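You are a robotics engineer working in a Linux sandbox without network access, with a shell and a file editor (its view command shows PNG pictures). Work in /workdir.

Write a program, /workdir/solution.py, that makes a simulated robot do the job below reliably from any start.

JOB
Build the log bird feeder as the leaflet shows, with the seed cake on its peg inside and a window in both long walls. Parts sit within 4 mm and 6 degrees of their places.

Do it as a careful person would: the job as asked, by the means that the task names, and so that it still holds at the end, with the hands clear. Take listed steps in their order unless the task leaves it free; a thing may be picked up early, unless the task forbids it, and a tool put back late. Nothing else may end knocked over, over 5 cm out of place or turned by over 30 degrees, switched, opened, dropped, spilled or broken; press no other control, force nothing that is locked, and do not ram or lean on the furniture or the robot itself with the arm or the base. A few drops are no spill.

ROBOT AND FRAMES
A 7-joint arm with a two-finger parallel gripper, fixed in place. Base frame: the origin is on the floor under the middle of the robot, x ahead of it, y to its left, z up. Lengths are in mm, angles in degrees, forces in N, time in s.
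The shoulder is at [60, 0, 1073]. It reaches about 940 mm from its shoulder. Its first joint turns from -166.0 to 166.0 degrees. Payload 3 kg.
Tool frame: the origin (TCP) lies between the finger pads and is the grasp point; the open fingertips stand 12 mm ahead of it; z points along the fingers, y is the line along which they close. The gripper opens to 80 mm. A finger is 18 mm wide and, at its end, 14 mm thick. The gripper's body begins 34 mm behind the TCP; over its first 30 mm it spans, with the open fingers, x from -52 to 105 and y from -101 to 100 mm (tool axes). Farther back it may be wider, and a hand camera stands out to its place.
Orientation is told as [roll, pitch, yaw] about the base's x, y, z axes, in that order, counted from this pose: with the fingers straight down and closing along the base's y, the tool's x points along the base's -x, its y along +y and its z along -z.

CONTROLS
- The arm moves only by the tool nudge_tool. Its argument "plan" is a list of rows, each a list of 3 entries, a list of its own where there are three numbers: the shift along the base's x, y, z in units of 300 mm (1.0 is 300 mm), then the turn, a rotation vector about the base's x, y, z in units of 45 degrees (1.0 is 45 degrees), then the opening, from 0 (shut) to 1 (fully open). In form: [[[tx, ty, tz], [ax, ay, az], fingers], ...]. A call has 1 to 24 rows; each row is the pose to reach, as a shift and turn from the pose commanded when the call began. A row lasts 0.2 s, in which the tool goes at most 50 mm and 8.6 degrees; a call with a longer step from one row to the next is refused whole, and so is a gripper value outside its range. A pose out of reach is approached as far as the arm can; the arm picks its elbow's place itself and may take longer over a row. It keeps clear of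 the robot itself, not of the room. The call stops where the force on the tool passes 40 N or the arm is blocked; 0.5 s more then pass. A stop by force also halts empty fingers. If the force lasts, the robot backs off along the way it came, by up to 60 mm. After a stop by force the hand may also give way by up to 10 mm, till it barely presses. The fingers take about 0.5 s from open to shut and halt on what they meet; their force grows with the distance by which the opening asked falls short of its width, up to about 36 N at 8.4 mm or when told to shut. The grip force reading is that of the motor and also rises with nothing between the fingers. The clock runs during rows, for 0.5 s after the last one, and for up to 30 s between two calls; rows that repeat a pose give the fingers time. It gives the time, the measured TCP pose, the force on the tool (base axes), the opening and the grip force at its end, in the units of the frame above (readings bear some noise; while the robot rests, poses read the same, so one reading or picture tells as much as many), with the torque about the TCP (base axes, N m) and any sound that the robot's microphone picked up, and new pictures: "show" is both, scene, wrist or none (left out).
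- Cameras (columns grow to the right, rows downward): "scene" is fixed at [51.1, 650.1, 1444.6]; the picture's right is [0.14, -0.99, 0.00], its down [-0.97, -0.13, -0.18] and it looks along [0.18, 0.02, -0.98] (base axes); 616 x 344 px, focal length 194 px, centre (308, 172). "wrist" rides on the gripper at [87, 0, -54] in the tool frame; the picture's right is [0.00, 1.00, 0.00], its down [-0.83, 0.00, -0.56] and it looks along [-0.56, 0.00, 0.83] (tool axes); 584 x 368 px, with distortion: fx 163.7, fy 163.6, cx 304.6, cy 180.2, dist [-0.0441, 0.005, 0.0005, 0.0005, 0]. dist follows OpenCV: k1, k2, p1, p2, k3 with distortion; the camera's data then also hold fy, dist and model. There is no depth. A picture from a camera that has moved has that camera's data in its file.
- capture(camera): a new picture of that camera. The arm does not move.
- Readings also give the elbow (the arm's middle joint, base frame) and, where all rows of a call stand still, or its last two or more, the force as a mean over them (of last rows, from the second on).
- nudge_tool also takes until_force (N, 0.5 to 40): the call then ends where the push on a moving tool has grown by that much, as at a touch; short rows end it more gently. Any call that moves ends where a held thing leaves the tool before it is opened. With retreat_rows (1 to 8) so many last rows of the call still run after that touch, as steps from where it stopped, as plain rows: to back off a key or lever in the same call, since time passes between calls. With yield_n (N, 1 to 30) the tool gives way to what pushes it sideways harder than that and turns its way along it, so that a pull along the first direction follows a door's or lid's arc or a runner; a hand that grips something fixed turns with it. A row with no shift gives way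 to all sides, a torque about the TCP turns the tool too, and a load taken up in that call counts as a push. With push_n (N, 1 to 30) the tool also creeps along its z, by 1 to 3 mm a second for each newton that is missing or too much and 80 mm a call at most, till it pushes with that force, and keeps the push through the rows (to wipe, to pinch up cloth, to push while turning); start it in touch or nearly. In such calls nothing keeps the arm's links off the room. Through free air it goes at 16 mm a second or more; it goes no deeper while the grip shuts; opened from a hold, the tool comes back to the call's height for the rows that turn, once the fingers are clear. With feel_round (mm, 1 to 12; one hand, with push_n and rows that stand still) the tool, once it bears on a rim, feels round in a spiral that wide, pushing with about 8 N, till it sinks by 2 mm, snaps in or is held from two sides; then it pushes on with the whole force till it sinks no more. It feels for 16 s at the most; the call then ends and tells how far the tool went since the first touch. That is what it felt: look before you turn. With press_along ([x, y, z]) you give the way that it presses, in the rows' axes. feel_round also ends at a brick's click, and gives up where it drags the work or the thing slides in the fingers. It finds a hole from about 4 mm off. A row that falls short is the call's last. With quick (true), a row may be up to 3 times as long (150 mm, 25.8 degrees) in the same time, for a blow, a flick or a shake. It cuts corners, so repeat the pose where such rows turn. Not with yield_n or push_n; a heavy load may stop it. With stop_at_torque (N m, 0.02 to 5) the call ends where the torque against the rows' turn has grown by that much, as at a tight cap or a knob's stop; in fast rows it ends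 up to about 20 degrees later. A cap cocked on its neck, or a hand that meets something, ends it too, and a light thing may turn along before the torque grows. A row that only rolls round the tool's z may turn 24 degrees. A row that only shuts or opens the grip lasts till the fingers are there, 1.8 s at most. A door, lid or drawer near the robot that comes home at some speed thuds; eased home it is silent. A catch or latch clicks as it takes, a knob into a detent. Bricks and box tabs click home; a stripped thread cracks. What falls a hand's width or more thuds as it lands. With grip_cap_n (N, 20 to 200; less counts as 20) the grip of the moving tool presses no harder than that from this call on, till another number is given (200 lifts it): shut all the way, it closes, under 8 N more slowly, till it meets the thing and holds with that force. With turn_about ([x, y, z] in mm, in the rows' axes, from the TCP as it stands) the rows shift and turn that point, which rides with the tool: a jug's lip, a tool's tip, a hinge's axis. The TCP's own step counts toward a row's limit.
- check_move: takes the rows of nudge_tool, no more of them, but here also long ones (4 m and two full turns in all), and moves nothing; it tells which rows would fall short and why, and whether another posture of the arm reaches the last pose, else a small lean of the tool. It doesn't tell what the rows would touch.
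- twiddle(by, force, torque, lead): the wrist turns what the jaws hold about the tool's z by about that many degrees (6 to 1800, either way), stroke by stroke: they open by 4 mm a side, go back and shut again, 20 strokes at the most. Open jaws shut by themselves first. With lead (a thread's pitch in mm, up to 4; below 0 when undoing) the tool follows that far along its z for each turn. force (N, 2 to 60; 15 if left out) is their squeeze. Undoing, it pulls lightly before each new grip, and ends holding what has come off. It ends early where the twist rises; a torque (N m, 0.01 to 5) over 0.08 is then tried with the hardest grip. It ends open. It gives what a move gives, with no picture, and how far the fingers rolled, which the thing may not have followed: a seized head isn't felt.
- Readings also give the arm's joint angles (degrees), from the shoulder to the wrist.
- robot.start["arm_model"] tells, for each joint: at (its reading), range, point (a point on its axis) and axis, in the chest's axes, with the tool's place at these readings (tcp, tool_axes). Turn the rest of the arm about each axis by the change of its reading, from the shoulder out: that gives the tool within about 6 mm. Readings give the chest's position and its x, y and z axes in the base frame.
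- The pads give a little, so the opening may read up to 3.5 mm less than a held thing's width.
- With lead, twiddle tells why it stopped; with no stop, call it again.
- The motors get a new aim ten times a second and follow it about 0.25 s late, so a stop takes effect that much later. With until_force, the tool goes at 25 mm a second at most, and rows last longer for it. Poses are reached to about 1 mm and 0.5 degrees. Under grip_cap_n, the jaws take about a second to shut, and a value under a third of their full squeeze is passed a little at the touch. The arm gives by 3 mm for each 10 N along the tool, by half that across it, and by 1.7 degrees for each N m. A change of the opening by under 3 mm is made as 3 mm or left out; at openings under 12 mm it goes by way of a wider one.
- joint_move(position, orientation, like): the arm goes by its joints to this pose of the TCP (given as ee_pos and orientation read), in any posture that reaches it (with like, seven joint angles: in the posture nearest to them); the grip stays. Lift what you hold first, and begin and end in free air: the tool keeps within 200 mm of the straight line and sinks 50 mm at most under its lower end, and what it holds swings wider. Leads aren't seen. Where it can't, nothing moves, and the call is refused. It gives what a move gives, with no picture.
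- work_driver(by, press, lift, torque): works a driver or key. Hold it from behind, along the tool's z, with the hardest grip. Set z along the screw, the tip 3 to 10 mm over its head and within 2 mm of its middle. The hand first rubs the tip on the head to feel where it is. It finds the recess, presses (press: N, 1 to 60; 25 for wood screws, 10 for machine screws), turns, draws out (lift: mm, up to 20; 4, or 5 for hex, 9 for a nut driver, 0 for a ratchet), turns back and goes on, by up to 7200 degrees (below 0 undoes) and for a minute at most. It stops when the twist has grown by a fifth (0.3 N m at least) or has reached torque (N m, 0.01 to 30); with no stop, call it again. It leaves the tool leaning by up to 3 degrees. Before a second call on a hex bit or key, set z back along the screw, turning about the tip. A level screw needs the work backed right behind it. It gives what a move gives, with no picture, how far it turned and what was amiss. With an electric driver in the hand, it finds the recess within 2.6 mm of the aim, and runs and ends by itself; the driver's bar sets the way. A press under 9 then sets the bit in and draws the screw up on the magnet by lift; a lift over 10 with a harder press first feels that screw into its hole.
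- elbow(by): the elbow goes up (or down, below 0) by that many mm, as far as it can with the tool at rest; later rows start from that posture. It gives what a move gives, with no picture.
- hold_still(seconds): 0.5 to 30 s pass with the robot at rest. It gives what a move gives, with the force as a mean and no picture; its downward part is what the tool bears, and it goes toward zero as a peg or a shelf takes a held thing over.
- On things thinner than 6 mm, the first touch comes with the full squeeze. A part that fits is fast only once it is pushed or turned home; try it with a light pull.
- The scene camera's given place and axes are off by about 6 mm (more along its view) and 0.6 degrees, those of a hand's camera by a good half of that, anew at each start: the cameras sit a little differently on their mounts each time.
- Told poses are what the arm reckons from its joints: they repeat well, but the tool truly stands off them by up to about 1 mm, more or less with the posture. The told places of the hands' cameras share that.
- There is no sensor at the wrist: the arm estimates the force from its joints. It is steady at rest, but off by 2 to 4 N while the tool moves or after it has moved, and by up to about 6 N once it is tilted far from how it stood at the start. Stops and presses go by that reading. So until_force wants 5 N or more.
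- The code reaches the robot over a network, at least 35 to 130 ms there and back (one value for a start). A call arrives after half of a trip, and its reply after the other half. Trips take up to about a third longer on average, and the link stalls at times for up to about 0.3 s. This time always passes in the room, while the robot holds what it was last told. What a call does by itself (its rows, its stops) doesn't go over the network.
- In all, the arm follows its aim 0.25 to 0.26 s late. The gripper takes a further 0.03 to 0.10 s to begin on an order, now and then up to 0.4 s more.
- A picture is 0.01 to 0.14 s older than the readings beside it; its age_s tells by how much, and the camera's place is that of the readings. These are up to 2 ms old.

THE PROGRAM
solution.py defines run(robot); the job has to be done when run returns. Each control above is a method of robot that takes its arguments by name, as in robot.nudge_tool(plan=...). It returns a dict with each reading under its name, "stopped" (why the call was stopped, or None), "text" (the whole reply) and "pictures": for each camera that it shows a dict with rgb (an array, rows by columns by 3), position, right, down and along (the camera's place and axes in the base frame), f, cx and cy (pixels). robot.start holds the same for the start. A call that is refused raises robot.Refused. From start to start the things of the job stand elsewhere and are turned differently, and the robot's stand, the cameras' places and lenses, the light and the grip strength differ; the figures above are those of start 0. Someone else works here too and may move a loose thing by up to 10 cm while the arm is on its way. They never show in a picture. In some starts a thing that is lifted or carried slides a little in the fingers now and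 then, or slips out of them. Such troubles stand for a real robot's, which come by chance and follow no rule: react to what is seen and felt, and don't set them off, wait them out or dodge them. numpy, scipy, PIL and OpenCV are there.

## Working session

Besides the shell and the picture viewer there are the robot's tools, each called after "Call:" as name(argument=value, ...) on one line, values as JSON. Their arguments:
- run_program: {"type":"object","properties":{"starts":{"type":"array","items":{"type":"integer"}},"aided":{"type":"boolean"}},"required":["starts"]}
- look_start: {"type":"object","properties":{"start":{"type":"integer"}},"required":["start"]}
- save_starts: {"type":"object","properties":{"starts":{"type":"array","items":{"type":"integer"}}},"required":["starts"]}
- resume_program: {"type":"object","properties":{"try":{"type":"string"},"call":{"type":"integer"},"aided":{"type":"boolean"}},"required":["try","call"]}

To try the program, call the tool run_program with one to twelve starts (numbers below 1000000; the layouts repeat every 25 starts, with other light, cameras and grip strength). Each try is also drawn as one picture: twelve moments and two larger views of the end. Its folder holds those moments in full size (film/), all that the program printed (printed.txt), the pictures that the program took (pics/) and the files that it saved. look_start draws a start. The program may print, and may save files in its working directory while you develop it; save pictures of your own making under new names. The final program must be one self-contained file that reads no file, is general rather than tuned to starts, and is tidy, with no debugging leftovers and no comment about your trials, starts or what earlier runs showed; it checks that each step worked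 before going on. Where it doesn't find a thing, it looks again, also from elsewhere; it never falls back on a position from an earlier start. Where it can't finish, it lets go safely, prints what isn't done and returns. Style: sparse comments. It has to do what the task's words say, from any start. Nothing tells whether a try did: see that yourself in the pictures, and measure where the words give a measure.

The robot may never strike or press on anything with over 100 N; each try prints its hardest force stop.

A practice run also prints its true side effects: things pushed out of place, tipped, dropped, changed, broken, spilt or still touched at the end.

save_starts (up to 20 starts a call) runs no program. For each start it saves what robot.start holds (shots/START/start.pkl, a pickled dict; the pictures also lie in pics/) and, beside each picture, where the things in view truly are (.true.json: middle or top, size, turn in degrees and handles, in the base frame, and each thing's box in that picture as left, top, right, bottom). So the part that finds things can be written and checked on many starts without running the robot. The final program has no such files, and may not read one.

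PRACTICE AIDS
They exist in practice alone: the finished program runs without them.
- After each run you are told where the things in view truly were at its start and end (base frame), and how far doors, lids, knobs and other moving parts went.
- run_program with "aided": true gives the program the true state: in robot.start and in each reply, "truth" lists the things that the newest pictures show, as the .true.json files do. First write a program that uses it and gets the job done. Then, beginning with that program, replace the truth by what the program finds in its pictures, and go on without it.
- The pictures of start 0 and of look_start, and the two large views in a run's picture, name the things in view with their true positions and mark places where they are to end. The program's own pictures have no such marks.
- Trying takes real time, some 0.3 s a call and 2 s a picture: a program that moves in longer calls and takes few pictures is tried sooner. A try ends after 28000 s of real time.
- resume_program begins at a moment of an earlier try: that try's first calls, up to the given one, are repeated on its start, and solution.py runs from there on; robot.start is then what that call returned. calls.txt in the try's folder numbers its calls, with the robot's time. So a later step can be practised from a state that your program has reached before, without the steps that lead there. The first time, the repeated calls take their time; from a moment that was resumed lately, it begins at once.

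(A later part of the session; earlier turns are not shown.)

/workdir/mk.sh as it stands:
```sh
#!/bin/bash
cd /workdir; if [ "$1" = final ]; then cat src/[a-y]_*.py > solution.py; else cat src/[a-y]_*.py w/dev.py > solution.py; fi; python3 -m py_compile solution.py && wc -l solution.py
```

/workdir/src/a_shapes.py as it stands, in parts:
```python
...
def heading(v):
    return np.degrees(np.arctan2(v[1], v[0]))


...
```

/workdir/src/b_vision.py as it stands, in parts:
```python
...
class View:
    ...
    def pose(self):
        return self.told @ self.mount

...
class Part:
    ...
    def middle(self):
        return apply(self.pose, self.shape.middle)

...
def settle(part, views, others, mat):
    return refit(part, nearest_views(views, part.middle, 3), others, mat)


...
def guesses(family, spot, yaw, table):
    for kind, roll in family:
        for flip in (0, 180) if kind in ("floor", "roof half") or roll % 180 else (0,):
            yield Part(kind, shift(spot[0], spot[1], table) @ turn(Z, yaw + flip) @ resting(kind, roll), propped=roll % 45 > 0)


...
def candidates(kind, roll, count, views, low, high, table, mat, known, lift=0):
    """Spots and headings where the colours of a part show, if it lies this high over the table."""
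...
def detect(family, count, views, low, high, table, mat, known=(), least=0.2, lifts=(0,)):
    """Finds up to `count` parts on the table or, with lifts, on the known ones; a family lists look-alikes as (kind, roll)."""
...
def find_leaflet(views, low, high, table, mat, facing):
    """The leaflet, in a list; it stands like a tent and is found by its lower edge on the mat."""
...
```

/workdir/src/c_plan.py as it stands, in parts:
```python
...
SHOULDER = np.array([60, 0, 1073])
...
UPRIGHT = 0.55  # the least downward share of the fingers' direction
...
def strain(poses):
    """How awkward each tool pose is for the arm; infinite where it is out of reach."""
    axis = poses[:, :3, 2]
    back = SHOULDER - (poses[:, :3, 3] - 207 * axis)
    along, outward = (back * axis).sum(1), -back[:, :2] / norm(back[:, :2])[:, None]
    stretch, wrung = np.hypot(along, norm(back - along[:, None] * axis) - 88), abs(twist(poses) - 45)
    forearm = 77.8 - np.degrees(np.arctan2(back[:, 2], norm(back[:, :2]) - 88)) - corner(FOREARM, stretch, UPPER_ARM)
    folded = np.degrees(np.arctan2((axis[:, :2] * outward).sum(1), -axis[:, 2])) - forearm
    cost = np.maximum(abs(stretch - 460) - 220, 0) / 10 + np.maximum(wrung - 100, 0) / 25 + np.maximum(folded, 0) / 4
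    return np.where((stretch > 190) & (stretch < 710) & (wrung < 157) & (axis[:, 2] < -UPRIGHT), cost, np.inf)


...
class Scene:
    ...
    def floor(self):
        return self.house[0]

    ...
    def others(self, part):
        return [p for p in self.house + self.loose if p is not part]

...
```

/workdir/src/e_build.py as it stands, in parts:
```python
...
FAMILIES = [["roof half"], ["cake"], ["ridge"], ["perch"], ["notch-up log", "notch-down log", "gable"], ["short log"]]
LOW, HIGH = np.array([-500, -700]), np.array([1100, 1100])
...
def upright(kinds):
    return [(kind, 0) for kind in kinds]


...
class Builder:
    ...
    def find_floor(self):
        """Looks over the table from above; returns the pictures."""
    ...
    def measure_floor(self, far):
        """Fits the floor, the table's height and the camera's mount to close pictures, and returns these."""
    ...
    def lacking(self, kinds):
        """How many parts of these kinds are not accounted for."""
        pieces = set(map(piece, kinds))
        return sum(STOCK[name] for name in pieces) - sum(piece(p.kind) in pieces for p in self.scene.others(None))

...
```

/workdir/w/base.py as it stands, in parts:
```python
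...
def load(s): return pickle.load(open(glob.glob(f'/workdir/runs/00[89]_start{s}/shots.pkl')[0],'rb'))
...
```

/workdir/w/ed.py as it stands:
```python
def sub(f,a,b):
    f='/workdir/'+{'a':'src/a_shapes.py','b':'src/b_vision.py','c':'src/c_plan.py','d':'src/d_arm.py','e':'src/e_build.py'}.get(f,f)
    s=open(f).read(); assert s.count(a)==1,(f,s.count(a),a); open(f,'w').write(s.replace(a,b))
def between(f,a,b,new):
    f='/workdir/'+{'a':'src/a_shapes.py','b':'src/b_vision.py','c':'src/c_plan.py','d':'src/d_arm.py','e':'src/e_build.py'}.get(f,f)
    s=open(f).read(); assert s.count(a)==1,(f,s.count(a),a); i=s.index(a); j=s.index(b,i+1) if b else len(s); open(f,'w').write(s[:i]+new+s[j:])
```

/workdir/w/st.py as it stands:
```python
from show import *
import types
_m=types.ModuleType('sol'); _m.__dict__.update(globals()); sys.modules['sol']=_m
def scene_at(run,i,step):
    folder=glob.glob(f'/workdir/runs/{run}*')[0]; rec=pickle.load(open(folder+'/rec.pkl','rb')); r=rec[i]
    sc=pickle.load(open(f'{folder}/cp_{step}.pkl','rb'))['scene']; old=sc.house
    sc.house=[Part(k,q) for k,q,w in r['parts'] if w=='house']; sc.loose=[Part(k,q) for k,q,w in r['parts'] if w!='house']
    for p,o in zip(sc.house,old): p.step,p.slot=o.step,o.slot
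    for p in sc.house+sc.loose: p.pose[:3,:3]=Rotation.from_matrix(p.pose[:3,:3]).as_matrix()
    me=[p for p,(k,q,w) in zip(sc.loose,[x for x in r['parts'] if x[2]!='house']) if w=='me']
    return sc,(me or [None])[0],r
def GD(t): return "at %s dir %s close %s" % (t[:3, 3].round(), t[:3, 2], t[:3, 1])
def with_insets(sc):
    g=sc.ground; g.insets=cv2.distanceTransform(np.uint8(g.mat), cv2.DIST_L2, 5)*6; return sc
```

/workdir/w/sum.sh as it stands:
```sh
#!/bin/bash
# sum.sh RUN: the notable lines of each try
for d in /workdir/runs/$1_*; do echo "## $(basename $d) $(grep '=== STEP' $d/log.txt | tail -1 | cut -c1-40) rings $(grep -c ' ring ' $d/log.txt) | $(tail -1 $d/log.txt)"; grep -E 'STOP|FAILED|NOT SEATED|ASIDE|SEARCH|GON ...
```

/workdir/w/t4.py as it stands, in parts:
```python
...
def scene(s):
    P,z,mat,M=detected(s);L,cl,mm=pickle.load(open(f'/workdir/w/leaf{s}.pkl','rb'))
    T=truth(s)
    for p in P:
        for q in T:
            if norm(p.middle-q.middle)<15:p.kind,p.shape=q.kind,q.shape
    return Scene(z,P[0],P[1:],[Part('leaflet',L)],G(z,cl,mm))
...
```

```bash
cd /workdir/w; python3 - <<'E'
from ed import *
sub('c','''(stretch < 710) & (wrung < 157) & (axis[:, 2] < -UPRIGHT), cost, np.inf)''','''(stretch < 710) & (wrung < 157) & (folded < 48) & (axis[:, 2] < -UPRIGHT), cost, np.inf)''')
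E
cat replay.py; for r in 043 044 045 049 050 051 054 055; do for f in ../runs/${r}_*; do awk -v f=$f '/survey z/{exit} /SEARCH \[/{print f, $0}' $f/log.txt; done; done | cut -c1-150
```

```text
"""replay.py FOLDER [ncalls]: runs the current dev solution against a run's recorded replies."""
import sys,pickle,glob,os,cv2,runpy,cProfile,pstats
folder=glob.glob(f'/workdir/runs/{sys.argv[1]}*')[0]; most=int(sys.argv[2]) if len(sys.argv)>2 else 1e9
start,replies=pickle.load(open(folder+'/replies.pkl','rb'))
pics=[f for f in sorted(glob.glob(folder+'/pics/*_wrist.png'),key=lambda f:int(os.path.basename(f).split('_')[0]))][1:]
class End(BaseException): pass
class R:
    Refused=type('Refused',(Exception,),{}); start=start; n=0; k=0
    def __getattr__(s,name):
        def f(**k):
            if s.n>=min(len(replies),most) or replies[s.n][0]!=name: raise End(s.n,name)
            o=replies[s.n][2]; s.n+=1
            if name=='capture': o={**o,'pictures':{'wrist':{**o['pictures']['wrist'],'rgb':cv2.imread(pics[s.k])[:,:,::-1].copy()}}}; s.k+=1
            return o
        return f
d='/tmp/rp'+sys.argv[1]; os.makedirs(d,exist_ok=True); os.chdir(d)
pr=cProfile.Profile(); pr.enable()
try: runpy.run_path('/workdir/solution.py')['run'](R())
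except End as e: print('end',e)
pr.disable()
if os.environ.get('P'): pstats.Stats(pr).sort_stats('cumtime').print_stats('solution',25)
import resource; print('MB',resource.getrusage(0).ru_maxrss/1024); print(open('log.txt').read()[:int(os.environ.get('L',1500))])
../runs/043_start425   55  110  285   SEARCH [('notch-up log', 1)] [405.97 503.51 758.51]
../runs/044_start442   57  109  290   SEARCH [('notch-up log', 1)] [451.18 436.56 757.49]
../runs/045_start450   53  106  278   SEARCH [('notch-up log', 1)] [404.87 502.84 757.78]
../runs/045_start452   63  112  321   SEARCH [('notch-up log', 1)] [374.9  400.25 757.51]
../runs/045_start458   57  108  288   SEARCH [('notch-up log', 1)] [430.99 287.26 757.72]
../runs/049_start459   53  104  252   SEARCH [('notch-up log', 1)] [494.88 475.57 756.52]
../runs/050_start500   55  109  283   SEARCH [('notch-up log', 1)] [405.2  501.81 757.89]
../runs/050_start523   59  114  292   SEARCH [('notch-up log', 1)] [517.36 113.63 757.17]
../runs/051_start516   55  109  310   SEARCH [('notch-up log', 1)] [402.82 329.26 758.11]
../runs/051_start518   51  108  307   SEARCH [('notch-up log', 1)] [423.08 527.08 757.02]
../runs/051_start522   55  109  309   SEARCH [('notch-up log', 1)] [594.52 149.23 757.64]
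../runs/055_start537   59  116  350   SEARCH [('notch-up log', 1)] [592.66 188.04 758.2 ]
../runs/055_start539   57  115  369   SEARCH [('notch-up log', 1)] [674.37   9.94 757.44]
../runs/055_start541   53  108  366   SEARCH [('notch-up log', 1)] [402.39 329.54 757.5 ]
../runs/055_start543   51  103  345   SEARCH [('notch-up log', 1)] [424.22 526.46 757.02]
```

```bash
cd /workdir; ./mk.sh; cd w; cat > t44.py <<'E'
"""replays a survey up to the first detection and saves its inputs"""
import sys,pickle,glob,os,cv2
from st import *
def survey_inputs(run):
    folder=glob.glob(f'/workdir/runs/{run}*')[0]
    start,replies=pickle.load(open(folder+'/replies.pkl','rb'))
    pics=[f for f in sorted(glob.glob(folder+'/pics/*_wrist.png'),key=lambda f:int(os.path.basename(f).split('_')[0]))][1:]
    class R:
        Refused=type('Refused',(Exception,),{}); n=0; k=0
        def __getattr__(s,name):
            def f(**k):
                assert replies[s.n][0]==name
                o=replies[s.n][2]; s.n+=1
                if name=='capture': o={**o,'pictures':{'wrist':{**o['pictures']['wrist'],'rgb':cv2.imread(pics[s.k])[:,:,::-1].copy()}}}; s.k+=1
                return o
            return f
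    R.start=start; b=Builder(R()); views=b.find_floor(); close=b.measure_floor(views)
    b.scene.fixtures = find_leaflet(views, LOW, HIGH, b.scene.table, b.mat, heading(b.scene.floor.middle - SHOULDER))
    return b,views+close
if __name__=='__main__':
  for run in sys.argv[1:]:
    b,views=survey_inputs(run); sc=b.scene
    for kinds in FAMILIES[:4]: sc.loose += detect(upright(kinds), b.lacking(kinds) + 1, views, LOW, HIGH, sc.table, b.mat, sc.others(None), 0.2)
    kinds=FAMILIES[4]; known=sc.others(None); print('##',run); found=[]
    for kind in kinds:
        for spot,yaw in candidates(kind,0,16,views,LOW,HIGH,sc.table,b.mat,known):
            found+=[settle(p,views,known,b.mat) for p in guesses([(kind,0)],spot,yaw,sc.table)]
    for p in sorted(found,key=lambda p:(round(heading(p.middle-SHOULDER)/3),-p.score)):
        if p.score>0.04: print('   ',p.kind,p.middle.round(),round(heading(p.pose[:,0])),'%.2f'%p.score)
    for p in detect(upright(kinds), 7, views, LOW, HIGH, sc.table, b.mat, known, 0.2): print(p.kind,p.middle.round(),round(heading(p.pose[:,0])),'%.2f'%p.score)
E
(OMP_NUM_THREADS=1 python3 t44.py 055_start539 055_start541 > /tmp/a.txt 2>&1 &  OMP_NUM_THREADS=1 python3 t44.py 055_start537 055_start543 > /tmp/b.txt 2>&1; wait); cat /tmp/a.txt /tmp/b.txt | grep -v "^   "; grep -A40 "539" /tmp/a.txt | grep "^   " | head -40
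```

```text
1996 solution.py
## 055_start539
gable [689. 147. 765.] 11 0.66
notch-up log [779. 496. 752.] 73 0.43
gable [781. 220. 765.] 6 0.43
notch-down log [713. 329. 752.] 176 0.39
notch-up log [778. 388. 752.] -1 0.33
notch-down log [503. 649. 752.] 90 0.25
## 055_start541
gable [395. 565. 765.] 44 0.58
notch-up log [124. 682. 752.] 49 0.57
notch-up log [235. 708. 752.] 47 0.52
gable [351. 574. 765.] 45 0.51
notch-down log [243. 643. 752.] 51 0.43
## 055_start537
notch-up log [431. 672. 753.] 162 0.63
notch-down log [384. 428. 753.] 47 0.61
notch-up log [368. 580. 753.] 134 0.61
notch-down log [446. 428. 753.] 43 0.52
gable [513. 318. 765.] 33 0.50
gable [489. 390. 765.] 50 0.46
notch-down log [  5. 500. 753.] 135 0.22
## 055_start543
notch-down log [201. 719. 752.] 41 0.72
gable [311. 625. 764.] 41 0.68
notch-up log [196. 797. 752.] 39 0.64
notch-up log [130. 822. 752.] 31 0.56
gable [304. 701. 764.] 52 0.24
    notch-up log [ 445. -253.  752.] 97 0.10
    notch-down log [ 439. -171.  752.] 92 0.11
    notch-up log [ 438. -169.  752.] 92 0.09
    gable [ 437. -173.  765.] 92 0.08
    notch-up log [441.  42. 752.] 87 0.04
    gable [685. 146. 765.] 12 0.21
    notch-down log [686. 144. 752.] 11 0.19
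    notch-up log [686. 143. 752.] 11 0.18
    notch-down log [779. 220. 752.] 8 0.18
    notch-up log [780. 220. 752.] 8 0.18
    gable [764. 217. 765.] 9 0.13
    notch-down log [744. 272. 752.] 8 0.39
    notch-up log [744. 272. 752.] 8 0.28
    gable [739. 272. 765.] 7 0.10
    notch-up log [778. 387. 752.] -1 0.35
    notch-down log [714. 336. 752.] 177 0.32
    notch-down log [777. 386. 752.] -1 0.26
    notch-up log [713. 334. 752.] 176 0.22
    gable [713. 333. 765.] 175 0.13
    gable [770. 384. 765.] 0 0.09
    notch-up log [778. 497. 752.] 72 0.41
    notch-down log [776. 496. 752.] 71 0.33
    gable [769. 491. 765.] 73 0.09
    gable [504. 639. 765.] 91 0.25
    notch-down log [522. 646. 752.] 73 0.23
    notch-up log [522. 646. 752.] 73 0.23
    notch-up log [543. 647. 752.] 84 0.21
    gable [538. 640. 765.] 89 0.20
    gable [516. 644. 765.] 78 0.17
    notch-down log [503. 648. 752.] 90 0.47
    notch-up log [504. 648. 752.] 90 0.43
    gable [516. 733. 765.] 100 0.24
    notch-up log [520. 711. 752.] 77 0.22
    notch-down log [520. 704. 752.] 73 0.21
    notch-down log [524. 731. 752.] 116 0.17
    notch-up log [504. 759. 752.] 90 0.36
    notch-down log [503. 760. 752.] 90 0.35
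    gable [503. 751. 765.] 89 0.22
    notch-down log [524. 779. 752.] 112 0.17
    notch-up log [524. 779. 752.] 112 0.16
```

Call:
run_program(starts=[549,550,551,552,553,554,555,563,564,566,568,572])

```text
start 549: the program ran to its end; ended at 798 s after 482 calls; force stops 0; side effects: none; picture: runs/056_start549/film.png
truly, at the start (base frame, mm): feeder floor middle [470.0, 343.0, 758.0], turned -45.0 degrees; seed cake middle [645.0, 102.0, 752.0], turned 120.0 degrees; short log middle [89.0, 564.0, 752.0], turned 44.0 degrees; short log middle [147.0, 486.0, 752.0], turned -109.0 degrees; window log middle [311.0, 824.0, 752.0], turned 113.0 degrees; window log middle [250.0, 656.0, 752.0], turned 30.0 degrees; short log middle [152.0, 719.0, 752.0], turned 33.0 degrees; short log middle [187.0, 394.0, 752.0], turned 20.0 degrees; window log middle [307.0, 625.0, 752.0], turned 46.0 degrees; window log middle [335.0, 599.0, 752.0], turned 45.0 degrees; short log middle [302.0, 274.0, 752.0], turned -96.0 degrees; short log middle [251.0, 361.0, 752.0], turned 45.0 degrees; gable middle [431.0, 539.0, 764.0], turned -151.0 degrees; roof half middle [668.0, 278.0, 750.0], turned -39.0 degrees; gable middle [570.0, 462.0, 764.0], turned 120.0 degrees; roof half middle [825.0, 181.0, 750.0], turned 167.0 degrees
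truly, at the end (base frame, mm): feeder floor middle [470.0, 343.0, 758.0], turned -45.0 degrees; window log middle [450.0, 324.0, 780.0], turned 135.0 degrees; short log middle [440.0, 395.0, 817.0], turned 46.0 degrees; window log middle [450.0, 323.0, 805.0], turned 136.0 degrees; short log middle [522.0, 313.0, 768.0], turned -135.0 degrees; gable middle [451.0, 323.0, 842.0], turned -44.0 degrees; roof half middle [526.0, 312.0, 854.0], turned -44.0 degrees; gable middle [512.0, 386.0, 842.0], turned 135.0 degrees; roof half middle [437.0, 397.0, 854.0], turned 135.0 degrees; ridge beam middle [482.0, 355.0, 866.0], turned 45.0 degrees; perch middle [419.0, 292.0, 773.0], turned -45.0 degrees; leaflet middle [669.0, 618.0, 873.0], turned -46.0 degrees
The bird feeder is built.
real 1188 s, 123 pictures

start 550: the program ran to its end; ended at 902 s after 539 calls; force stops 0; side effects: none; picture: runs/056_start550/film.png
truly, at the start (base frame, mm): feeder floor middle [406.0, 503.0, 758.0], turned -131.0 degrees; seed cake middle [406.0, 289.0, 752.0], turned -23.0 degrees; short log middle [-73.0, 679.0, 752.0], turned -159.0 degrees; short log middle [4.0, 605.0, 752.0], turned -137.0 degrees; window log middle [73.0, 826.0, 752.0], turned 77.0 degrees; window log middle [143.0, 739.0, 752.0], turned 43.0 degrees; short log middle [59.0, 553.0, 752.0], turned 76.0 degrees; short log middle [218.0, 349.0, 752.0], turned -69.0 degrees; window log middle [175.0, 691.0, 752.0], turned 50.0 degrees; window log middle [222.0, 680.0, 752.0], turned 45.0 degrees; short log middle [126.0, 504.0, 752.0], turned 52.0 degrees; short log middle [146.0, 456.0, 752.0], turned 47.0 degrees; gable middle [253.0, 642.0, 764.0], turned -135.0 degrees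; roof half middle [552.0, 381.0, 750.0], turned -38.0 degrees; gable middle [297.0, 624.0, 764.0], turned 46.0 degrees; roof half middle [725.0, 305.0, 750.0], turned -110.0 degrees
truly, at the end (base frame, mm): feeder floor middle [405.0, 505.0, 758.0], turned -131.0 degrees; gable middle [384.0, 525.0, 842.0], turned -131.0 degrees; roof half middle [458.0, 543.0, 854.0], turned 49.0 degrees; gable middle [450.0, 467.0, 842.0], turned 50.0 degrees; roof half middle [377.0, 449.0, 854.0], turned -131.0 degrees; ridge beam middle [416.0, 496.0, 866.0], turned -41.0 degrees; perch middle [350.0, 553.0, 773.0], turned -130.0 degrees; leaflet middle [532.0, 723.0, 873.0], turned -37.0 degrees
The bird feeder is built.
real 1212 s, 140 pictures

start 551: the program ran to its end; ended at 624 s after 399 calls; force stops 0; side effects: none; picture: runs/056_start551/film.png
truly, at the start (base frame, mm): 
truly, at the end (base frame, mm): feeder floor middle [616.0, -90.0, 758.0], turned 10.0 degrees; short log middle [671.0, -66.0, 768.0], turned 100.0 degrees; window log middle [607.0, -32.0, 780.0], turned 10.0 degrees; short log middle [672.0, -65.0, 817.0], turned -80.0 degrees; short log middle [558.0, -85.0, 793.0], turned 100.0 degrees; window log middle [607.0, -32.0, 805.0], turned 10.0 degrees; short log middle [672.0, -65.0, 793.0], turned 100.0 degrees; gable middle [608.0, -32.0, 842.0], turned 10.0 degrees; roof half middle [676.0, -65.0, 854.0], turned 9.0 degrees; gable middle [622.0, -119.0, 842.0], turned 10.0 degrees; roof half middle [554.0, -86.0, 854.0], turned -171.0 degrees; ridge beam middle [615.0, -75.0, 866.0], turned -81.0 degrees; leaflet middle [906.0, -39.0, 873.0], turned -92.0 degrees
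The bird feeder is built.
real 967 s, 109 pictures

start 552: the program ran to its end; ended at 588 s after 374 calls; force stops 0; side effects: none; picture: runs/056_start552/film.png
truly, at the start (base frame, mm): 
truly, at the end (base frame, mm): feeder floor middle [377.0, 400.0, 758.0], turned -91.0 degrees; gable middle [348.0, 401.0, 842.0], turned 90.0 degrees; roof half middle [391.0, 339.0, 854.0], turned -91.0 degrees; gable middle [436.0, 400.0, 842.0], turned 90.0 degrees; roof half middle [392.0, 462.0, 854.0], turned 89.0 degrees; ridge beam middle [392.0, 401.0, 866.0], turned 179.0 degrees; perch middle [304.0, 401.0, 773.0], turned 89.0 degrees; leaflet middle [684.0, 586.0, 873.0], turned -43.0 degrees
The bird feeder is built.
real 929 s, 99 pictures

start 553: the program ran to its end; ended at 657 s after 416 calls; force stops 0; side effects: none; picture: runs/056_start553/film.png
truly, at the start (base frame, mm): feeder floor middle [530.0, 122.0, 758.0], turned 90.0 degrees; seed cake middle [664.0, -88.0, 752.0], turned -11.0 degrees; short log middle [215.0, 404.0, 752.0], turned 51.0 degrees; short log middle [215.0, 333.0, 752.0], turned 48.0 degrees; window log middle [381.0, 658.0, 752.0], turned 68.0 degrees; window log middle [413.0, 543.0, 752.0], turned 62.0 degrees; short log middle [129.0, 424.0, 752.0], turned 30.0 degrees; short log middle [282.0, 268.0, 752.0], turned 18.0 degrees; window log middle [404.0, 429.0, 752.0], turned 51.0 degrees; window log middle [434.0, 397.0, 752.0], turned 45.0 degrees; short log middle [345.0, 215.0, 752.0], turned 48.0 degrees; short log middle [378.0, 195.0, 752.0], turned 45.0 degrees; gable middle [471.0, 384.0, 764.0], turned 43.0 degrees; roof half middle [748.0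, 32.0, 750.0], turned -34.0 degrees; gable middle [671.0, 277.0, 764.0], turned -42.0 degrees; roof half middle [945.0, -9.0, 750.0], turned -50.0 degrees
truly, at the end (base frame, mm): feeder floor middle [531.0, 122.0, 758.0], turned 90.0 degrees; gable middle [560.0, 122.0, 842.0], turned 90.0 degrees; roof half middle [516.0, 60.0, 854.0], turned -90.0 degrees; gable middle [472.0, 122.0, 842.0], turned -90.0 degrees; roof half middle [515.0, 184.0, 854.0], turned 90.0 degrees; ridge beam middle [517.0, 122.0, 866.0], turned 0.0 degrees; leaflet middle [737.0, 472.0, 873.0], turned -38.0 degrees
The bird feeder is built.
real 964 s, 109 pictures

start 554: the program ran to its end; ended at 691 s after 400 calls; force stops 0; side effects: none; picture: runs/056_start554/film.png
truly, at the start (base frame, mm): feeder floor middle [359.0, 496.0, 758.0], turned 100.0 degrees; seed cake middle [436.0, 322.0, 752.0], turned 129.0 degrees; short log middle [-99.0, 310.0, 752.0], turned -34.0 degrees; short log middle [-145.0, 570.0, 752.0], turned 47.0 degrees; window log middle [-2.0, 735.0, 752.0], turned -82.0 degrees; window log middle [-23.0, 501.0, 752.0], turned 97.0 degrees; short log middle [52.0, 351.0, 752.0], turned 83.0 degrees; short log middle [197.0, 337.0, 752.0], turned 104.0 degrees; window log middle [24.0, 543.0, 752.0], turned 90.0 degrees; window log middle [69.0, 549.0, 752.0], turned 96.0 degrees; short log middle [118.0, 339.0, 752.0], turned 101.0 degrees; short log middle [301.0, 297.0, 752.0], turned 139.0 degrees; gable middle [120.0, 526.0, 764.0], turned -85.0 degrees; roof half middle [544.0, 508.0, 750.0], turned 0.0 degrees; gable middle [202.0, 584.0, 764.0], turned 76.0 degrees; roof half middle [674.0, 584.0, 750.0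], turned 176.0 degrees
truly, at the end (base frame, mm): gable middle [301.0, 484.0, 842.0], turned -80.0 degrees; roof half middle [333.0, 553.0, 854.0], turned 101.0 degrees; gable middle [387.0, 501.0, 842.0], turned 101.0 degrees; roof half middle [356.0, 432.0, 854.0], turned -80.0 degrees; ridge beam middle [343.0, 492.0, 866.0], turned -169.0 degrees
The bird feeder is built.
real 1004 s, 102 pictures

start 555: the program ran to its end; ended at 789 s after 475 calls; force stops 0; side effects: none; picture: runs/056_start555/film.png
truly, at the start (base frame, mm): 
truly, at the end (base frame, mm): feeder floor middle [374.0, 475.0, 758.0], turned 63.0 degrees; gable middle [400.0, 461.0, 842.0], turned 63.0 degrees; roof half middle [388.0, 536.0, 854.0], turned 63.0 degrees; gable middle [321.0, 501.0, 842.0], turned 63.0 degrees; roof half middle [333.0, 426.0, 854.0], turned -117.0 degrees; ridge beam middle [360.0, 481.0, 866.0], turned -27.0 degrees; leaflet middle [543.0, 717.0, 873.0], turned -45.0 degrees
The bird feeder is built.
real 1188 s, 116 pictures

start 563: the program ran to its end; ended at 1369 s after 1109 calls; force stops 0; side effects: none; picture: runs/056_start563/film.png
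truly, at the start (base frame, mm): feeder floor middle [547.0, 389.0, 758.0], turned 135.0 degrees; seed cake middle [482.0, 245.0, 752.0], turned -165.0 degrees; short log middle [28.0, 625.0, 752.0], turned 36.0 degrees; short log middle [79.0, 530.0, 752.0], turned 17.0 degrees; window log middle [201.0, 772.0, 752.0], turned -154.0 degrees; window log middle [224.0, 664.0, 752.0], turned 27.0 degrees; short log middle [347.0, 193.0, 752.0], turned -23.0 degrees; short log middle [200.0, 438.0, 752.0], turned 34.0 degrees; window log middle [226.0, 559.0, 752.0], turned 46.0 degrees; window log middle [311.0, 572.0, 752.0], turned 56.0 degrees; short log middle [247.0, 408.0, 752.0], turned 49.0 degrees; short log middle [272.0, 371.0, 752.0], turned 45.0 degrees; gable middle [378.0, 522.0, 764.0], turned 62.0 degrees; roof half middle [679.0, 277.0, 750.0], turned -43.0 degrees; gable middle [360.0, 382.0, 764.0], turned 50.0 degrees; roof half middle [773.0, 152.0, 750.0], turned 150.0 degrees
truly, at the end (base frame, mm): feeder floor middle [585.0, 406.0, 758.0], turned 136.0 degrees; seed cake middle [574.0, 396.0, 768.0], turned -149.0 degrees; short log middle [617.0, 356.0, 817.0], turned -134.0 degrees; short log middle [534.0, 438.0, 817.0], turned -134.0 degrees; window log middle [606.0, 428.0, 780.0], turned 136.0 degrees; window log middle [544.0, 366.0, 780.0], turned 136.0 degrees; short log middle [533.0, 437.0, 768.0], turned -134.0 degrees; short log middle [616.0, 357.0, 793.0], turned 45.0 degrees; window log middle [606.0, 429.0, 805.0], turned 135.0 degrees; window log middle [545.0, 366.0, 805.0], turned 135.0 degrees; short log middle [534.0, 438.0, 793.0], turned 46.0 degrees; short log middle [616.0, 356.0, 768.0], turned 46.0 degrees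; gable middle [378.0, 522.0, 764.0], turned 62.0 degrees; roof half middle [679.0, 277.0, 750.0], turned -43.0 degrees; gable middle [360.0, 382.0, 764.0], turned 50.0 degrees; roof half middle [773.0, 152.0, 750.0], turned 150.0 degrees
Stopped: a part would not go in. Not built in: 1 x perch, 2 x gable, 1 x ridge, 2 x roof half.
real 1675 s, 311 pictures

start 564: the program ran to its end; ended at 816 s after 482 calls; force stops 0; side effects: none; picture: runs/056_start564/film.png
truly, at the start (base frame, mm): feeder floor middle [675.0, 10.0, 758.0], turned -90.0 degrees; seed cake middle [816.0, -54.0, 752.0], turned -51.0 degrees; short log middle [555.0, 430.0, 752.0], turned 0.0 degrees; short log middle [536.0, 504.0, 752.0], turned 35.0 degrees; window log middle [781.0, 497.0, 752.0], turned 73.0 degrees; window log middle [781.0, 388.0, 752.0], turned 0.0 degrees; short log middle [523.0, 354.0, 752.0], turned -32.0 degrees; short log middle [560.0, 278.0, 752.0], turned -2.0 degrees; window log middle [715.0, 335.0, 752.0], turned -5.0 degrees; window log middle [746.0, 273.0, 752.0], turned 8.0 degrees; short log middle [539.0, 221.0, 752.0], turned 9.0 degrees; short log middle [514.0, 6.0, 752.0], turned -63.0 degrees; gable middle [783.0, 221.0, 764.0], turned 5.0 degrees; roof half middle [758.0, -192.0, 750.0], turned -94.0 degrees; gable middle [690.0, 146.0, 764.0], turned 11.0 degrees; roof half middle [614.0, -380.0, 750.0], turned -104.0 degrees
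truly, at the end (base frame, mm): feeder floor middle [675.0, 10.0, 758.0], turned -90.0 degrees; window log middle [647.0, 9.0, 780.0], turned 90.0 degrees; window log middle [648.0, 9.0, 805.0], turned 90.0 degrees; short log middle [691.0, -49.0, 768.0], turned 0.0 degrees; roof half middle [691.0, -53.0, 854.0], turned -90.0 degrees; gable middle [648.0, 9.0, 842.0], turned 90.0 degrees; roof half middle [711.0, 131.0, 789.0], turned 89.0 degrees; ridge beam middle [691.0, 9.0, 866.0], turned 180.0 degrees; perch middle [603.0, 9.0, 773.0], turned -90.0 degrees; leaflet middle [964.0, -43.0, 873.0], turned -90.0 degrees
Stopped: no roof half was found. Not built in: 1 x roof half.
real 1188 s, 137 pictures

start 566: the program ran to its end; ended at 610 s after 384 calls; force stops 0; side effects: none; picture: runs/056_start566/film.png
truly, at the start (base frame, mm): 
truly, at the end (base frame, mm): feeder floor middle [402.0, 329.0, 758.0], turned 123.0 degrees; gable middle [427.0, 345.0, 842.0], turned 123.0 degrees; roof half middle [424.0, 269.0, 854.0], turned -57.0 degrees; gable middle [353.0, 297.0, 842.0], turned 123.0 degrees; roof half middle [356.0, 373.0, 854.0], turned 123.0 degrees; ridge beam middle [390.0, 321.0, 866.0], turned -147.0 degrees; perch middle [463.0, 369.0, 773.0], turned -57.0 degrees
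The bird feeder is built.
real 984 s, 99 pictures

start 568: the program ran to its end; ended at 956 s after 534 calls; force stops 0; side effects: none; picture: runs/056_start568/film.png
truly, at the start (base frame, mm): 
truly, at the end (base frame, mm): feeder floor middle [423.0, 526.0, 758.0], turned 153.0 degrees; window log middle [397.0, 474.0, 780.0], turned 153.0 degrees; window log middle [397.0, 474.0, 805.0], turned 153.0 degrees; gable middle [396.0, 474.0, 842.0], turned 153.0 degrees; roof half middle [471.0, 485.0, 854.0], turned -27.0 degrees; gable middle [436.0, 553.0, 842.0], turned 153.0 degrees; roof half middle [362.0, 542.0, 854.0], turned 152.0 degrees; ridge beam middle [417.0, 514.0, 866.0], turned -117.0 degrees; leaflet middle [559.0, 735.0, 873.0], turned -45.0 degrees
The bird feeder is built.
real 1259 s, 144 pictures

start 572: the program ran to its end; ended at 653 s after 386 calls; force stops 0; side effects: none; picture: runs/056_start572/film.png
truly, at the start (base frame, mm): feeder floor middle [594.0, 148.0, 758.0], turned -148.0 degrees; seed cake middle [688.0, -36.0, 752.0], turned 112.0 degrees; short log middle [244.0, 430.0, 752.0], turned 43.0 degrees; short log middle [210.0, 476.0, 752.0], turned -153.0 degrees; window log middle [381.0, 648.0, 752.0], turned 57.0 degrees; window log middle [264.0, 396.0, 752.0], turned 46.0 degrees; short log middle [258.0, 305.0, 752.0], turned 43.0 degrees; short log middle [313.0, 254.0, 752.0], turned 29.0 degrees; window log middle [384.0, 442.0, 752.0], turned 33.0 degrees; window log middle [439.0, 399.0, 752.0], turned 47.0 degrees; short log middle [393.0, 192.0, 752.0], turned 17.0 degrees; short log middle [450.0, 53.0, 752.0], turned 107.0 degrees; gable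 middle [473.0, 358.0, 764.0], turned 44.0 degrees; roof half middle [787.0, 32.0, 750.0], turned 56.0 degrees; gable middle [508.0, 318.0, 764.0], turned 40.0 degrees; roof half middle [918.0, -71.0, 750.0], turned 140.0 degrees
truly, at the end (base frame, mm): feeder floor middle [594.0, 148.0, 758.0], turned -148.0 degrees; short log middle [649.0, 167.0, 817.0], turned -57.0 degrees; window log middle [624.0, 98.0, 780.0], turned 32.0 degrees; short log middle [649.0, 167.0, 793.0], turned 122.0 degrees; short log middle [551.0, 105.0, 793.0], turned 122.0 degrees; window log middle [623.0, 99.0, 805.0], turned 32.0 degrees; short log middle [651.0, 167.0, 768.0], turned 122.0 degrees; short log middle [552.0, 105.0, 768.0], turned 122.0 degrees; gable middle [576.0, 173.0, 842.0], turned 33.0 degrees; roof half middle [652.0, 170.0, 854.0], turned 33.0 degrees; gable middle [624.0, 99.0, 842.0], turned 33.0 degrees; roof half middle [549.0, 103.0, 854.0], turned -148.0 degrees; ridge beam middle [600.0, 136.0, 866.0], turned -57.0 degrees; leaflet middle [682.0, 443.0, 873.0], turned -47.0 degrees
The bird feeder is built.
real 1015 s, 101 pictures
```

```bash
cd /workdir/w; H=16 W=200 ./sum.sh 056 | cut -c1-190 | grep -v "spotted 1 \|PICK FAILED\|SEARCH \[" | head -120
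```

```text
## 056_start549  475  784 1178 === STEP 10 end rings 14 |  482  798 1188 END pics 123
 138  253  493 STOP stopped in row 4: the held thing left the tool [333.4, 780.9, 858.2] [0.4, -0.7, 0.6] 0.0
 138  253  493   TRAVEL FAILED [511.01  35.79 839.75  99.42  -9.9    0.1 ] [827.29  70.76 858.1   42.74 -10.   -14.6 ] [71.6, 59.1, -0.5, 63.0, -5.9, 40.9, -36.9] []
 141  256  498   SEARCHED [('notch-up log', array([338., 799., 753.]), 0.62, array([-0., -0.,  1.]), False)] missing []
 292  475  744   SET ASIDE
 355  574  866     CHECK again ridge 0.75 [-0.   -0.53  1.21  0.4   1.87 -0.49] 4.3
 355  574  866   NOT SEATED 0.75 [-0.36  0.2   1.23  0.4   1.87 -0.11]
 374  611  930   INSERT FAILED 2.3
 384  631  974   INSERT FAILED 8.0
 394  651 1020   INSERT FAILED 8.5
 398  659 1035   SLID ridge 0.38 [99.49  0.24 -0.12 -0.02 -0.16  0.14]
 398  659 1035   SET ASIDE
 401  665 1047   SLID ridge 0.32 [-108.88    2.96   -0.07    4.6    -0.63    0.17]
 401  665 1047   SET ASIDE
 402  665 1048   SLID ridge 0.42 [-2.49  0.15  2.87  0.18  9.86  0.06]
## 056_start550  531  881 1198 === STEP 10 end rings 10 |  539  902 1212 END pics 140
  95  192  427   there False short log 0.74 [ 0.  0.  0.  0.  0. -0.]
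  95  192  427   BACK OFF [  0.07   0.38 -54.9    0.1   -0.1   -0.04] 32.2
  98  195  431   SEARCHED [('short log', array([197., 390., 751.]), 0.61, array([-0., -0.,  1.]), False)] missing []
 104  205  441 STOP stopped in row 3: the held thing left the tool [182.5, 379.5, 788.2] [-0.6, -0.6, -1.7] 0.0
 107  208  445   SEARCHED [('short log', array([196., 390., 751.]), 0.76, array([-0.,  0.,  1.]), False)] missing []
 125  241  483   INSERT FAILED 3.5
 214  372  626 STOP stopped in row 9: the held thing left the tool [373.0, 591.7, 865.3] [-0.9, 0.4, -0.5] 0.0
 214  372  626   TRAVEL FAILED [633.19  49.96 859.25  -0.47  -0.1   -0.1 ] [668.8   62.01 865.1  -12.51  -0.1    0.1 ] [72.6, 35.9, -11.8, 99.3, 9.7, 45.6, 6.6] []
## 056_start551  391  604  951 === STEP 10 end rings 5 |  399  624  967 END pics 109
  64  131  343   SEARCHED [('gable', array([634., 116., 765.]), 0.64, array([ 0., -0.,  1.]), False)] missing []
 294  460  760   SET ASIDE
## 056_start552  367  575  917 === STEP 10 end rings 2 |  374  588  929 END pics 99
## 056_start553  409  644  952 === STEP 10 end rings 5 |  416  657  964 END pics 109
 219  367  623   SET ASIDE
 383  607  908   SET ASIDE
## 056_start554  392  675  990 === STEP 10 end rings 7 |  400  691 1004 END pics 102
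  97  181  371   there False short log 0.72 [0. 0. 0. 0. 0. 0.]
  97  181  371   BACK OFF [ -0.39   0.67 -54.74  -0.     0.1    0.07] 40.5
 106  198  390   TRAVEL FAILED [325.91  67.76 931.16   0.   -22.    -0.  ] [328.55  67.62 936.1    0.18 -21.2    0.3 ] [24.3, -52.4, 64.2, 173.8, 80.2, 39.9, -50.4] ['row 4 (row 4: joint 4 a
 112  205  420    spotted 4 (260, 0.4, (0, 25, 60, 95)) [('short log', array([243., 412., 752.]), 0.64, array([-0., -0.,  1.]), False)]
 112  205  420   SEARCHED [('short log', array([243., 412., 752.]), 0.64, array([-0., -0.,  1.]), False)] missing []
## 056_start555  468  775 1177 === STEP 10 end rings 31 |  475  789 1188 END pics 116
 199  330  582   there False notch-down log 0.69 [ 0.  0.  0. -0. -0.  0.]
 199  330  582   BACK OFF [-18.42   0.61 -50.73  -0.17   0.1    0.08] 24.3
 202  333  587   SEARCHED [('notch-up log', array([213., 744., 750.]), 0.64, array([-0.,  1., -0.]), False)] missing []
 208  342  595   SET ASIDE
 223  366  616   SET ASIDE
 239  397  648   SET ASIDE
 254  420  675 STOP stopped in row 3: the held thing left the tool [40.0, 607.4, 790.5] [0.4, -2.4, 0.7] 0.0
 257  425  680   SEARCHED [('notch-down log', array([ 64., 621., 753.]), 0.65, array([-0.,  0.,  1.]), False)] missing []
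 298  490  766   INSERT FAILED 1.8
 368  597  914   INSERT FAILED 1.7
## 056_start563  295  472  751 === STEP 6 perch rings 12 | 1109 1369 1675 END pics 311
  70  136  344   house False [0.01] [-0.  0.  0.  0. -0.  0.]
  70  136  344   SET ASIDE
  82  151  367   HOUSE MOVED [-15.74 -37.87  -0.21  -0.     0.     0.71]
  82  151  367   CHECK
 302  485  764   SET ASIDE
 316  501  781   SET ASIDE
 330  516  798   SET ASIDE
 344  532  817   SET ASIDE
 358  547  836   SET ASIDE
 372  562  854   SET ASIDE
 386  578  871   SET ASIDE
 400  594  888   SET ASIDE
 414  608  905   SET ASIDE
 428  624  923   SET ASIDE
 442  639  941   SET ASIDE
 456  654  960   SET ASIDE
## 056_start564  378  618  963 === STEP 9 roof half rings 14 |  482  816 1188 END pics 137
  74  159  371   SEARCHED [('cake', array([817., -51., 752.]), 0.7, array([0., 0., 1.]), False)] missing []
 133  245  485   there False notch-up log 0.59 [ 0. -0.  0. -0. -0.  0.]
 133  245  485   BACK OFF [ -9.7    0.04 -53.43   0.12   0.1    0.14] 25.2
 136  248  489   SEARCHED [('notch-up log', array([726., 379., 753.]), 0.6, array([-0.,  0.,  1.]), False)] missing []
 203  342  596 STOP stopped in row 4: the held thing left the tool [581.5, 324.7, 790.2] [-2.6, -0.3, -0.5] 0.0
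 206  347  602   SEARCHED [('short log', array([562., 339., 753.]), 0.62, array([ 0., -0.,  1.]), False)] missing []
 405  665 1018   SLID roof half 0.71 [ 0.14  0.02 -9.97  1.05  0.14 -0.1 ]
## 056_start566  376  593  966 === STEP 10 end rings 6 |  384  610  984 END pics 99
## 056_start568  526  938 1247 === STEP 10 end rings 11 |  534  956 1259 END pics 144
 290  501  791 STOP stopped in row 4: the held thing left the tool [305.7, 701.9, 892.4] [-1.4, -1.0, 0.6] 0.0
 290  501  791   TRAVEL FAILED [580.21  54.58 886.87  98.25   0.2   -0.  ] [742.7   70.67 892.1  -20.27   0.2    0.  ] [79.5, 47.3, -12.4, 74.9, 10.7, 59.1, 15.0] []
 293  503  793   there False gable 0.51 [ 0.  0.  0. -0. -0. -0.]
 293  503  793   GONE [('gable', array([310.28, 622.86, 764.55]))]
 293  503  795   SEARCHED [('gable', array([332., 681., 749.]), 0.75, array([0., 1., 0.]), False), ('gable', array([329., 601., 759.]), 0.73, array([-0.02,  0.93,  0.38]), True)] missing []
 299  514  805   BACK OFF [ 0.05 -0.17  0.25 -0.01  0.2   0.05] 45.7
 302  517  808   there False gable 0.74 [-0.  0.  0.  0.  0. -0.]
 302  517  808   GONE [('gable', array([331.86, 681.58, 749.01]))]
 302  517  809   SEARCHED [('gable', array([318., 707., 749.]), 0.7, array([ 0.,  1., -0.]), False)] missing []
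 308  528  820   SET ASIDE
 322  548  840   SET ASIDE
## 056_start572  377  629  996 === STEP 10 end rings 7 |  386  653 1015 END pics 101
 328  543  875   INSERT FAILED 1.9
 337  562  911   INSERT FAILED 2.0
```

```bash
cd /workdir; sed -n '/STEP 6/,$p' runs/056_start563/log.txt | cut -c1-200 | grep -v "ring\|   down" | head -70; echo ......; tail -30 runs/056_start564/log.txt | cut -c1-200 | grep -v "^  *File\|^    "
```

```text
 295  472  751 === STEP 6 perch
 295  472  753 pick perch [654. -54. 756.] c17.0 at [-0.  0. 23.] dir [ 0.  0. -1.] close [0. 1. 0.] open 32
 297  478  758   there True perch 0.73 [ 0.59  0.08  0.    0.   -0.   -0.23]
 300  482  761   grip 9.4 42.2
 302  485  764   SET ASIDE
 303  485  765   held 0.48 [-0.18  0.44  0.82 -0.06 -0.07 -0.38] w 9.4
 305  487  769   held 0.50 [-0.12  0.19 -0.16  0.05  0.07  0.05] w 9.4
 310  493  775   there True perch 0.73 [ 1.83 -0.43  0.    0.   -0.    0.18]
 310  493  775 pick perch [641.  94. 756.] c17.0 at [-0.  0. 23.] dir [ 0.  0. -1.] close [0. 1. 0.] open 32
 312  495  777   there True perch 0.79 [-0.57 -0.03  0.    0.   -0.    0.03]
 315  500  780   grip 9.4 42.0
 316  501  781   SET ASIDE
 317  501  783   held 0.56 [-0.23  0.84  0.49  0.66  0.02 -0.07] w 9.4
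 319  502  785   held 0.54 [ 0.03 -0.06  0.03 -0.16 -0.03 -0.02] w 9.2
 324  508  791   there True perch 0.73 [ 1.38 -0.43  0.    0.   -0.    0.12]
 324  508  792 pick perch [641.  93. 756.] c17.0 at [-0.  0. 23.] dir [ 0.  0. -1.] close [0. 1. 0.] open 32
 326  511  794   there True perch 0.75 [-0.15 -0.31  0.    0.   -0.    0.05]
 329  515  797   grip 9.2 42.0
 330  516  798   SET ASIDE
 331  516  800   held 0.50 [-0.51  0.47  0.41 -0.09  0.02 -0.07] w 9.4
 333  518  802   held 0.53 [-0.01  0.02  0.02 -0.05 -0.02  0.01] w 9.4
 338  524  809   there True perch 0.75 [ 1.51 -0.31  0.    0.   -0.    0.13]
 338  524  811 pick perch [641.  93. 756.] c17.0 at [-0.  0. 23.] dir [ 0.  0. -1.] close [0. 1. 0.] open 32
 340  526  813   there True perch 0.74 [-0.18  0.27  0.   -0.   -0.    0.05]
 343  530  816   grip 9.4 42.5
 344  532  817   SET ASIDE
 345  532  818   held 0.54 [-0.41  0.49  0.49 -0.06  0.02 -0.09] w 9.4
 347  533  822   held 0.50 [ 0.04  0.    0.06 -0.06 -0.05  0.02] w 9.4
 352  539  829   there True perch 0.76 [ 1.79 -0.14  0.   -0.   -0.    0.18]
 352  539  829 pick perch [641.  94. 756.] c17.0 at [-0.  0. 23.] dir [ 0.  0. -1.] close [0. 1. 0.] open 32
 354  541  831   there True perch 0.76 [ 0.07 -0.14  0.    0.   -0.   -0.  ]
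 357  546  835   grip 9.4 41.5
 358  547  836   SET ASIDE
 359  547  837   held 0.54 [-0.43  0.48  0.19 -0.13  0.04  0.05] w 9.4
 361  548  839   held 0.53 [ 0.05 -0.14  0.04 -0.02 -0.06 -0.09] w 9.4
 366  555  847   there True perch 0.74 [ 1.75  0.2   0.    0.   -0.    0.18]
 366  555  847 pick perch [640.  94. 756.] c17.0 at [-0.  0. 23.] dir [ 0.  0. -1.] close [0. 1. 0.] open 32
 368  557  849   there True perch 0.76 [-0.26 -0.18  0.    0.   -0.    0.02]
 371  561  853   grip 9.2 42.0
 372  562  854   SET ASIDE
 373  562  855   held 0.55 [-0.09  0.5   0.22 -0.01  0.   -0.05] w 9.2
 375  564  857   held 0.52 [ 0.04 -0.03  0.03 -0.   -0.05 -0.04] w 9.4
 380  570  864   there True perch 0.75 [ 1.55 -0.24  0.    0.   -0.    0.21]
 380  570  864 pick perch [641.  93. 756.] c17.0 at [-0.  0. 23.] dir [ 0.  0. -1.] close [0. 1. 0.] open 32
 382  572  867   there True perch 0.80 [-0.29  0.05  0.    0.   -0.    0.11]
 385  577  870   grip 9.4 42.3
 386  578  871   SET ASIDE
 387  578  872   held 0.54 [-0.58  0.74  0.4   0.51  0.06 -0.13] w 9.2
 389  579  875   held 0.51 [ 0.05  0.01  0.04 -0.06 -0.06  0.02] w 9.2
 394  585  881   there True perch 0.75 [ 1.18 -0.27  0.    0.   -0.    0.29]
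 394  585  882 pick perch [641.  93. 756.] c17.0 at [-0.  0. 23.] dir [ 0.  0. -1.] close [0. 1. 0.] open 32
 396  587  884   there True perch 0.77 [-0.07  0.1   0.    0.   -0.   -0.03]
 399  592  887   grip 9.4 41.5
 400  594  888   SET ASIDE
 401  594  889   held 0.56 [-0.28  0.47  0.62 -0.07 -0.03 -0.06] w 9.2
 403  595  892   held 0.51 [ 0.01 -0.09  0.01 -0.1  -0.03 -0.05] w 9.4
 408  601  897   there True perch 0.74 [ 0.53 -0.83  0.    0.   -0.    0.26]
 408  601  898 pick perch [641.  92. 756.] c17.0 at [-0.  0. 23.] dir [ 0.  0. -1.] close [0. 1. 0.] open 32
 410  603  900   there True perch 0.74 [-0.21  0.03  0.    0.   -0.    0.05]
 413  607  903   grip 9.4 41.9
 414  608  905   SET ASIDE
 415  608  906   held 0.51 [-0.82  0.11  0.6  -0.85 -0.06 -0.15] w 9.4
 417  610  909   held 0.51 [-0.01 -0.11  0.04 -0.02 -0.   -0.07] w 9.4
 422  616  914   there True perch 0.73 [ 0.48 -0.23  0.    0.    0.    0.23]
 422  616  915 pick perch [640.  92. 756.] c17.0 at [-0.  0. 23.] dir [ 0.  0. -1.] close [0. 1. 0.] open 32
 424  618  919   there True perch 0.75 [ 0.26  0.01  0.    0.   -0.    0.06]
 427  623  922   grip 9.4 42.0
 428  624  923   SET ASIDE
 429  624  924   held 0.53 [-0.23  0.41  0.85 -0.12 -0.07 -0.15] w 9.4
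 431  625  927   held 0.49 [-0.02 -0.01  0.02 -0.01 -0.01 -0.  ] w 9.4
......
 423  697 1057    spotted 1 (260, 0.55, (0,)) []
 429  708 1071    spotted 4 (260, 0.4, (0, 25, 60, 95)) []
 443  727 1097    spotted 7 (2000, 0.15, (0, 25)) [('roof half', array([-117.,  523.,  746.]), 0.27, array([-0.05,  0.08,  1.  ]), True)]
 445  735 1104    spotted 1 (260, 0.55, (0,)) []
 449  742 1115    spotted 3 (260, 0.4, (0, 25, 60, 95)) []
 449  742 1115   SEARCHED [] missing [('roof half', 1)]
 449  742 1115   NOT SEATED 0.05 [ 1.22  0.14 -0.12  0.32 -0.58  0.34]
 451  751 1120   straighten [64.5, 9.1, 39.2, 145.2, -30.5, 6.7, 23.6] [102.8, -3.4, 6.0, 123.5, 0.1, 59.9, 0.1]
 451  751 1120   SEARCH [('roof half', 1)] [676.99  11.65 758.52]
 454  758 1126    spotted 1 (260, 0.55, (0,)) []
 460  768 1141    spotted 4 (260, 0.4, (0, 25, 60, 95)) []
 474  790 1166    spotted 7 (2000, 0.15, (0, 25)) [('roof half', array([ 949., -154.,  750.]), 0.17, array([0., 0., 1.]), False)]
 477  802 1175    spotted 1 (260, 0.55, (0,)) []
 481  811 1185    spotted 3 (260, 0.4, (0, 25, 60, 95)) []
 481  811 1185   SEARCHED [] missing [('roof half', 1)]
 481  811 1185 Traceback (most recent call last):
sol.Stuck: no roof half was found

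 482  816 1188 END pics 137
```

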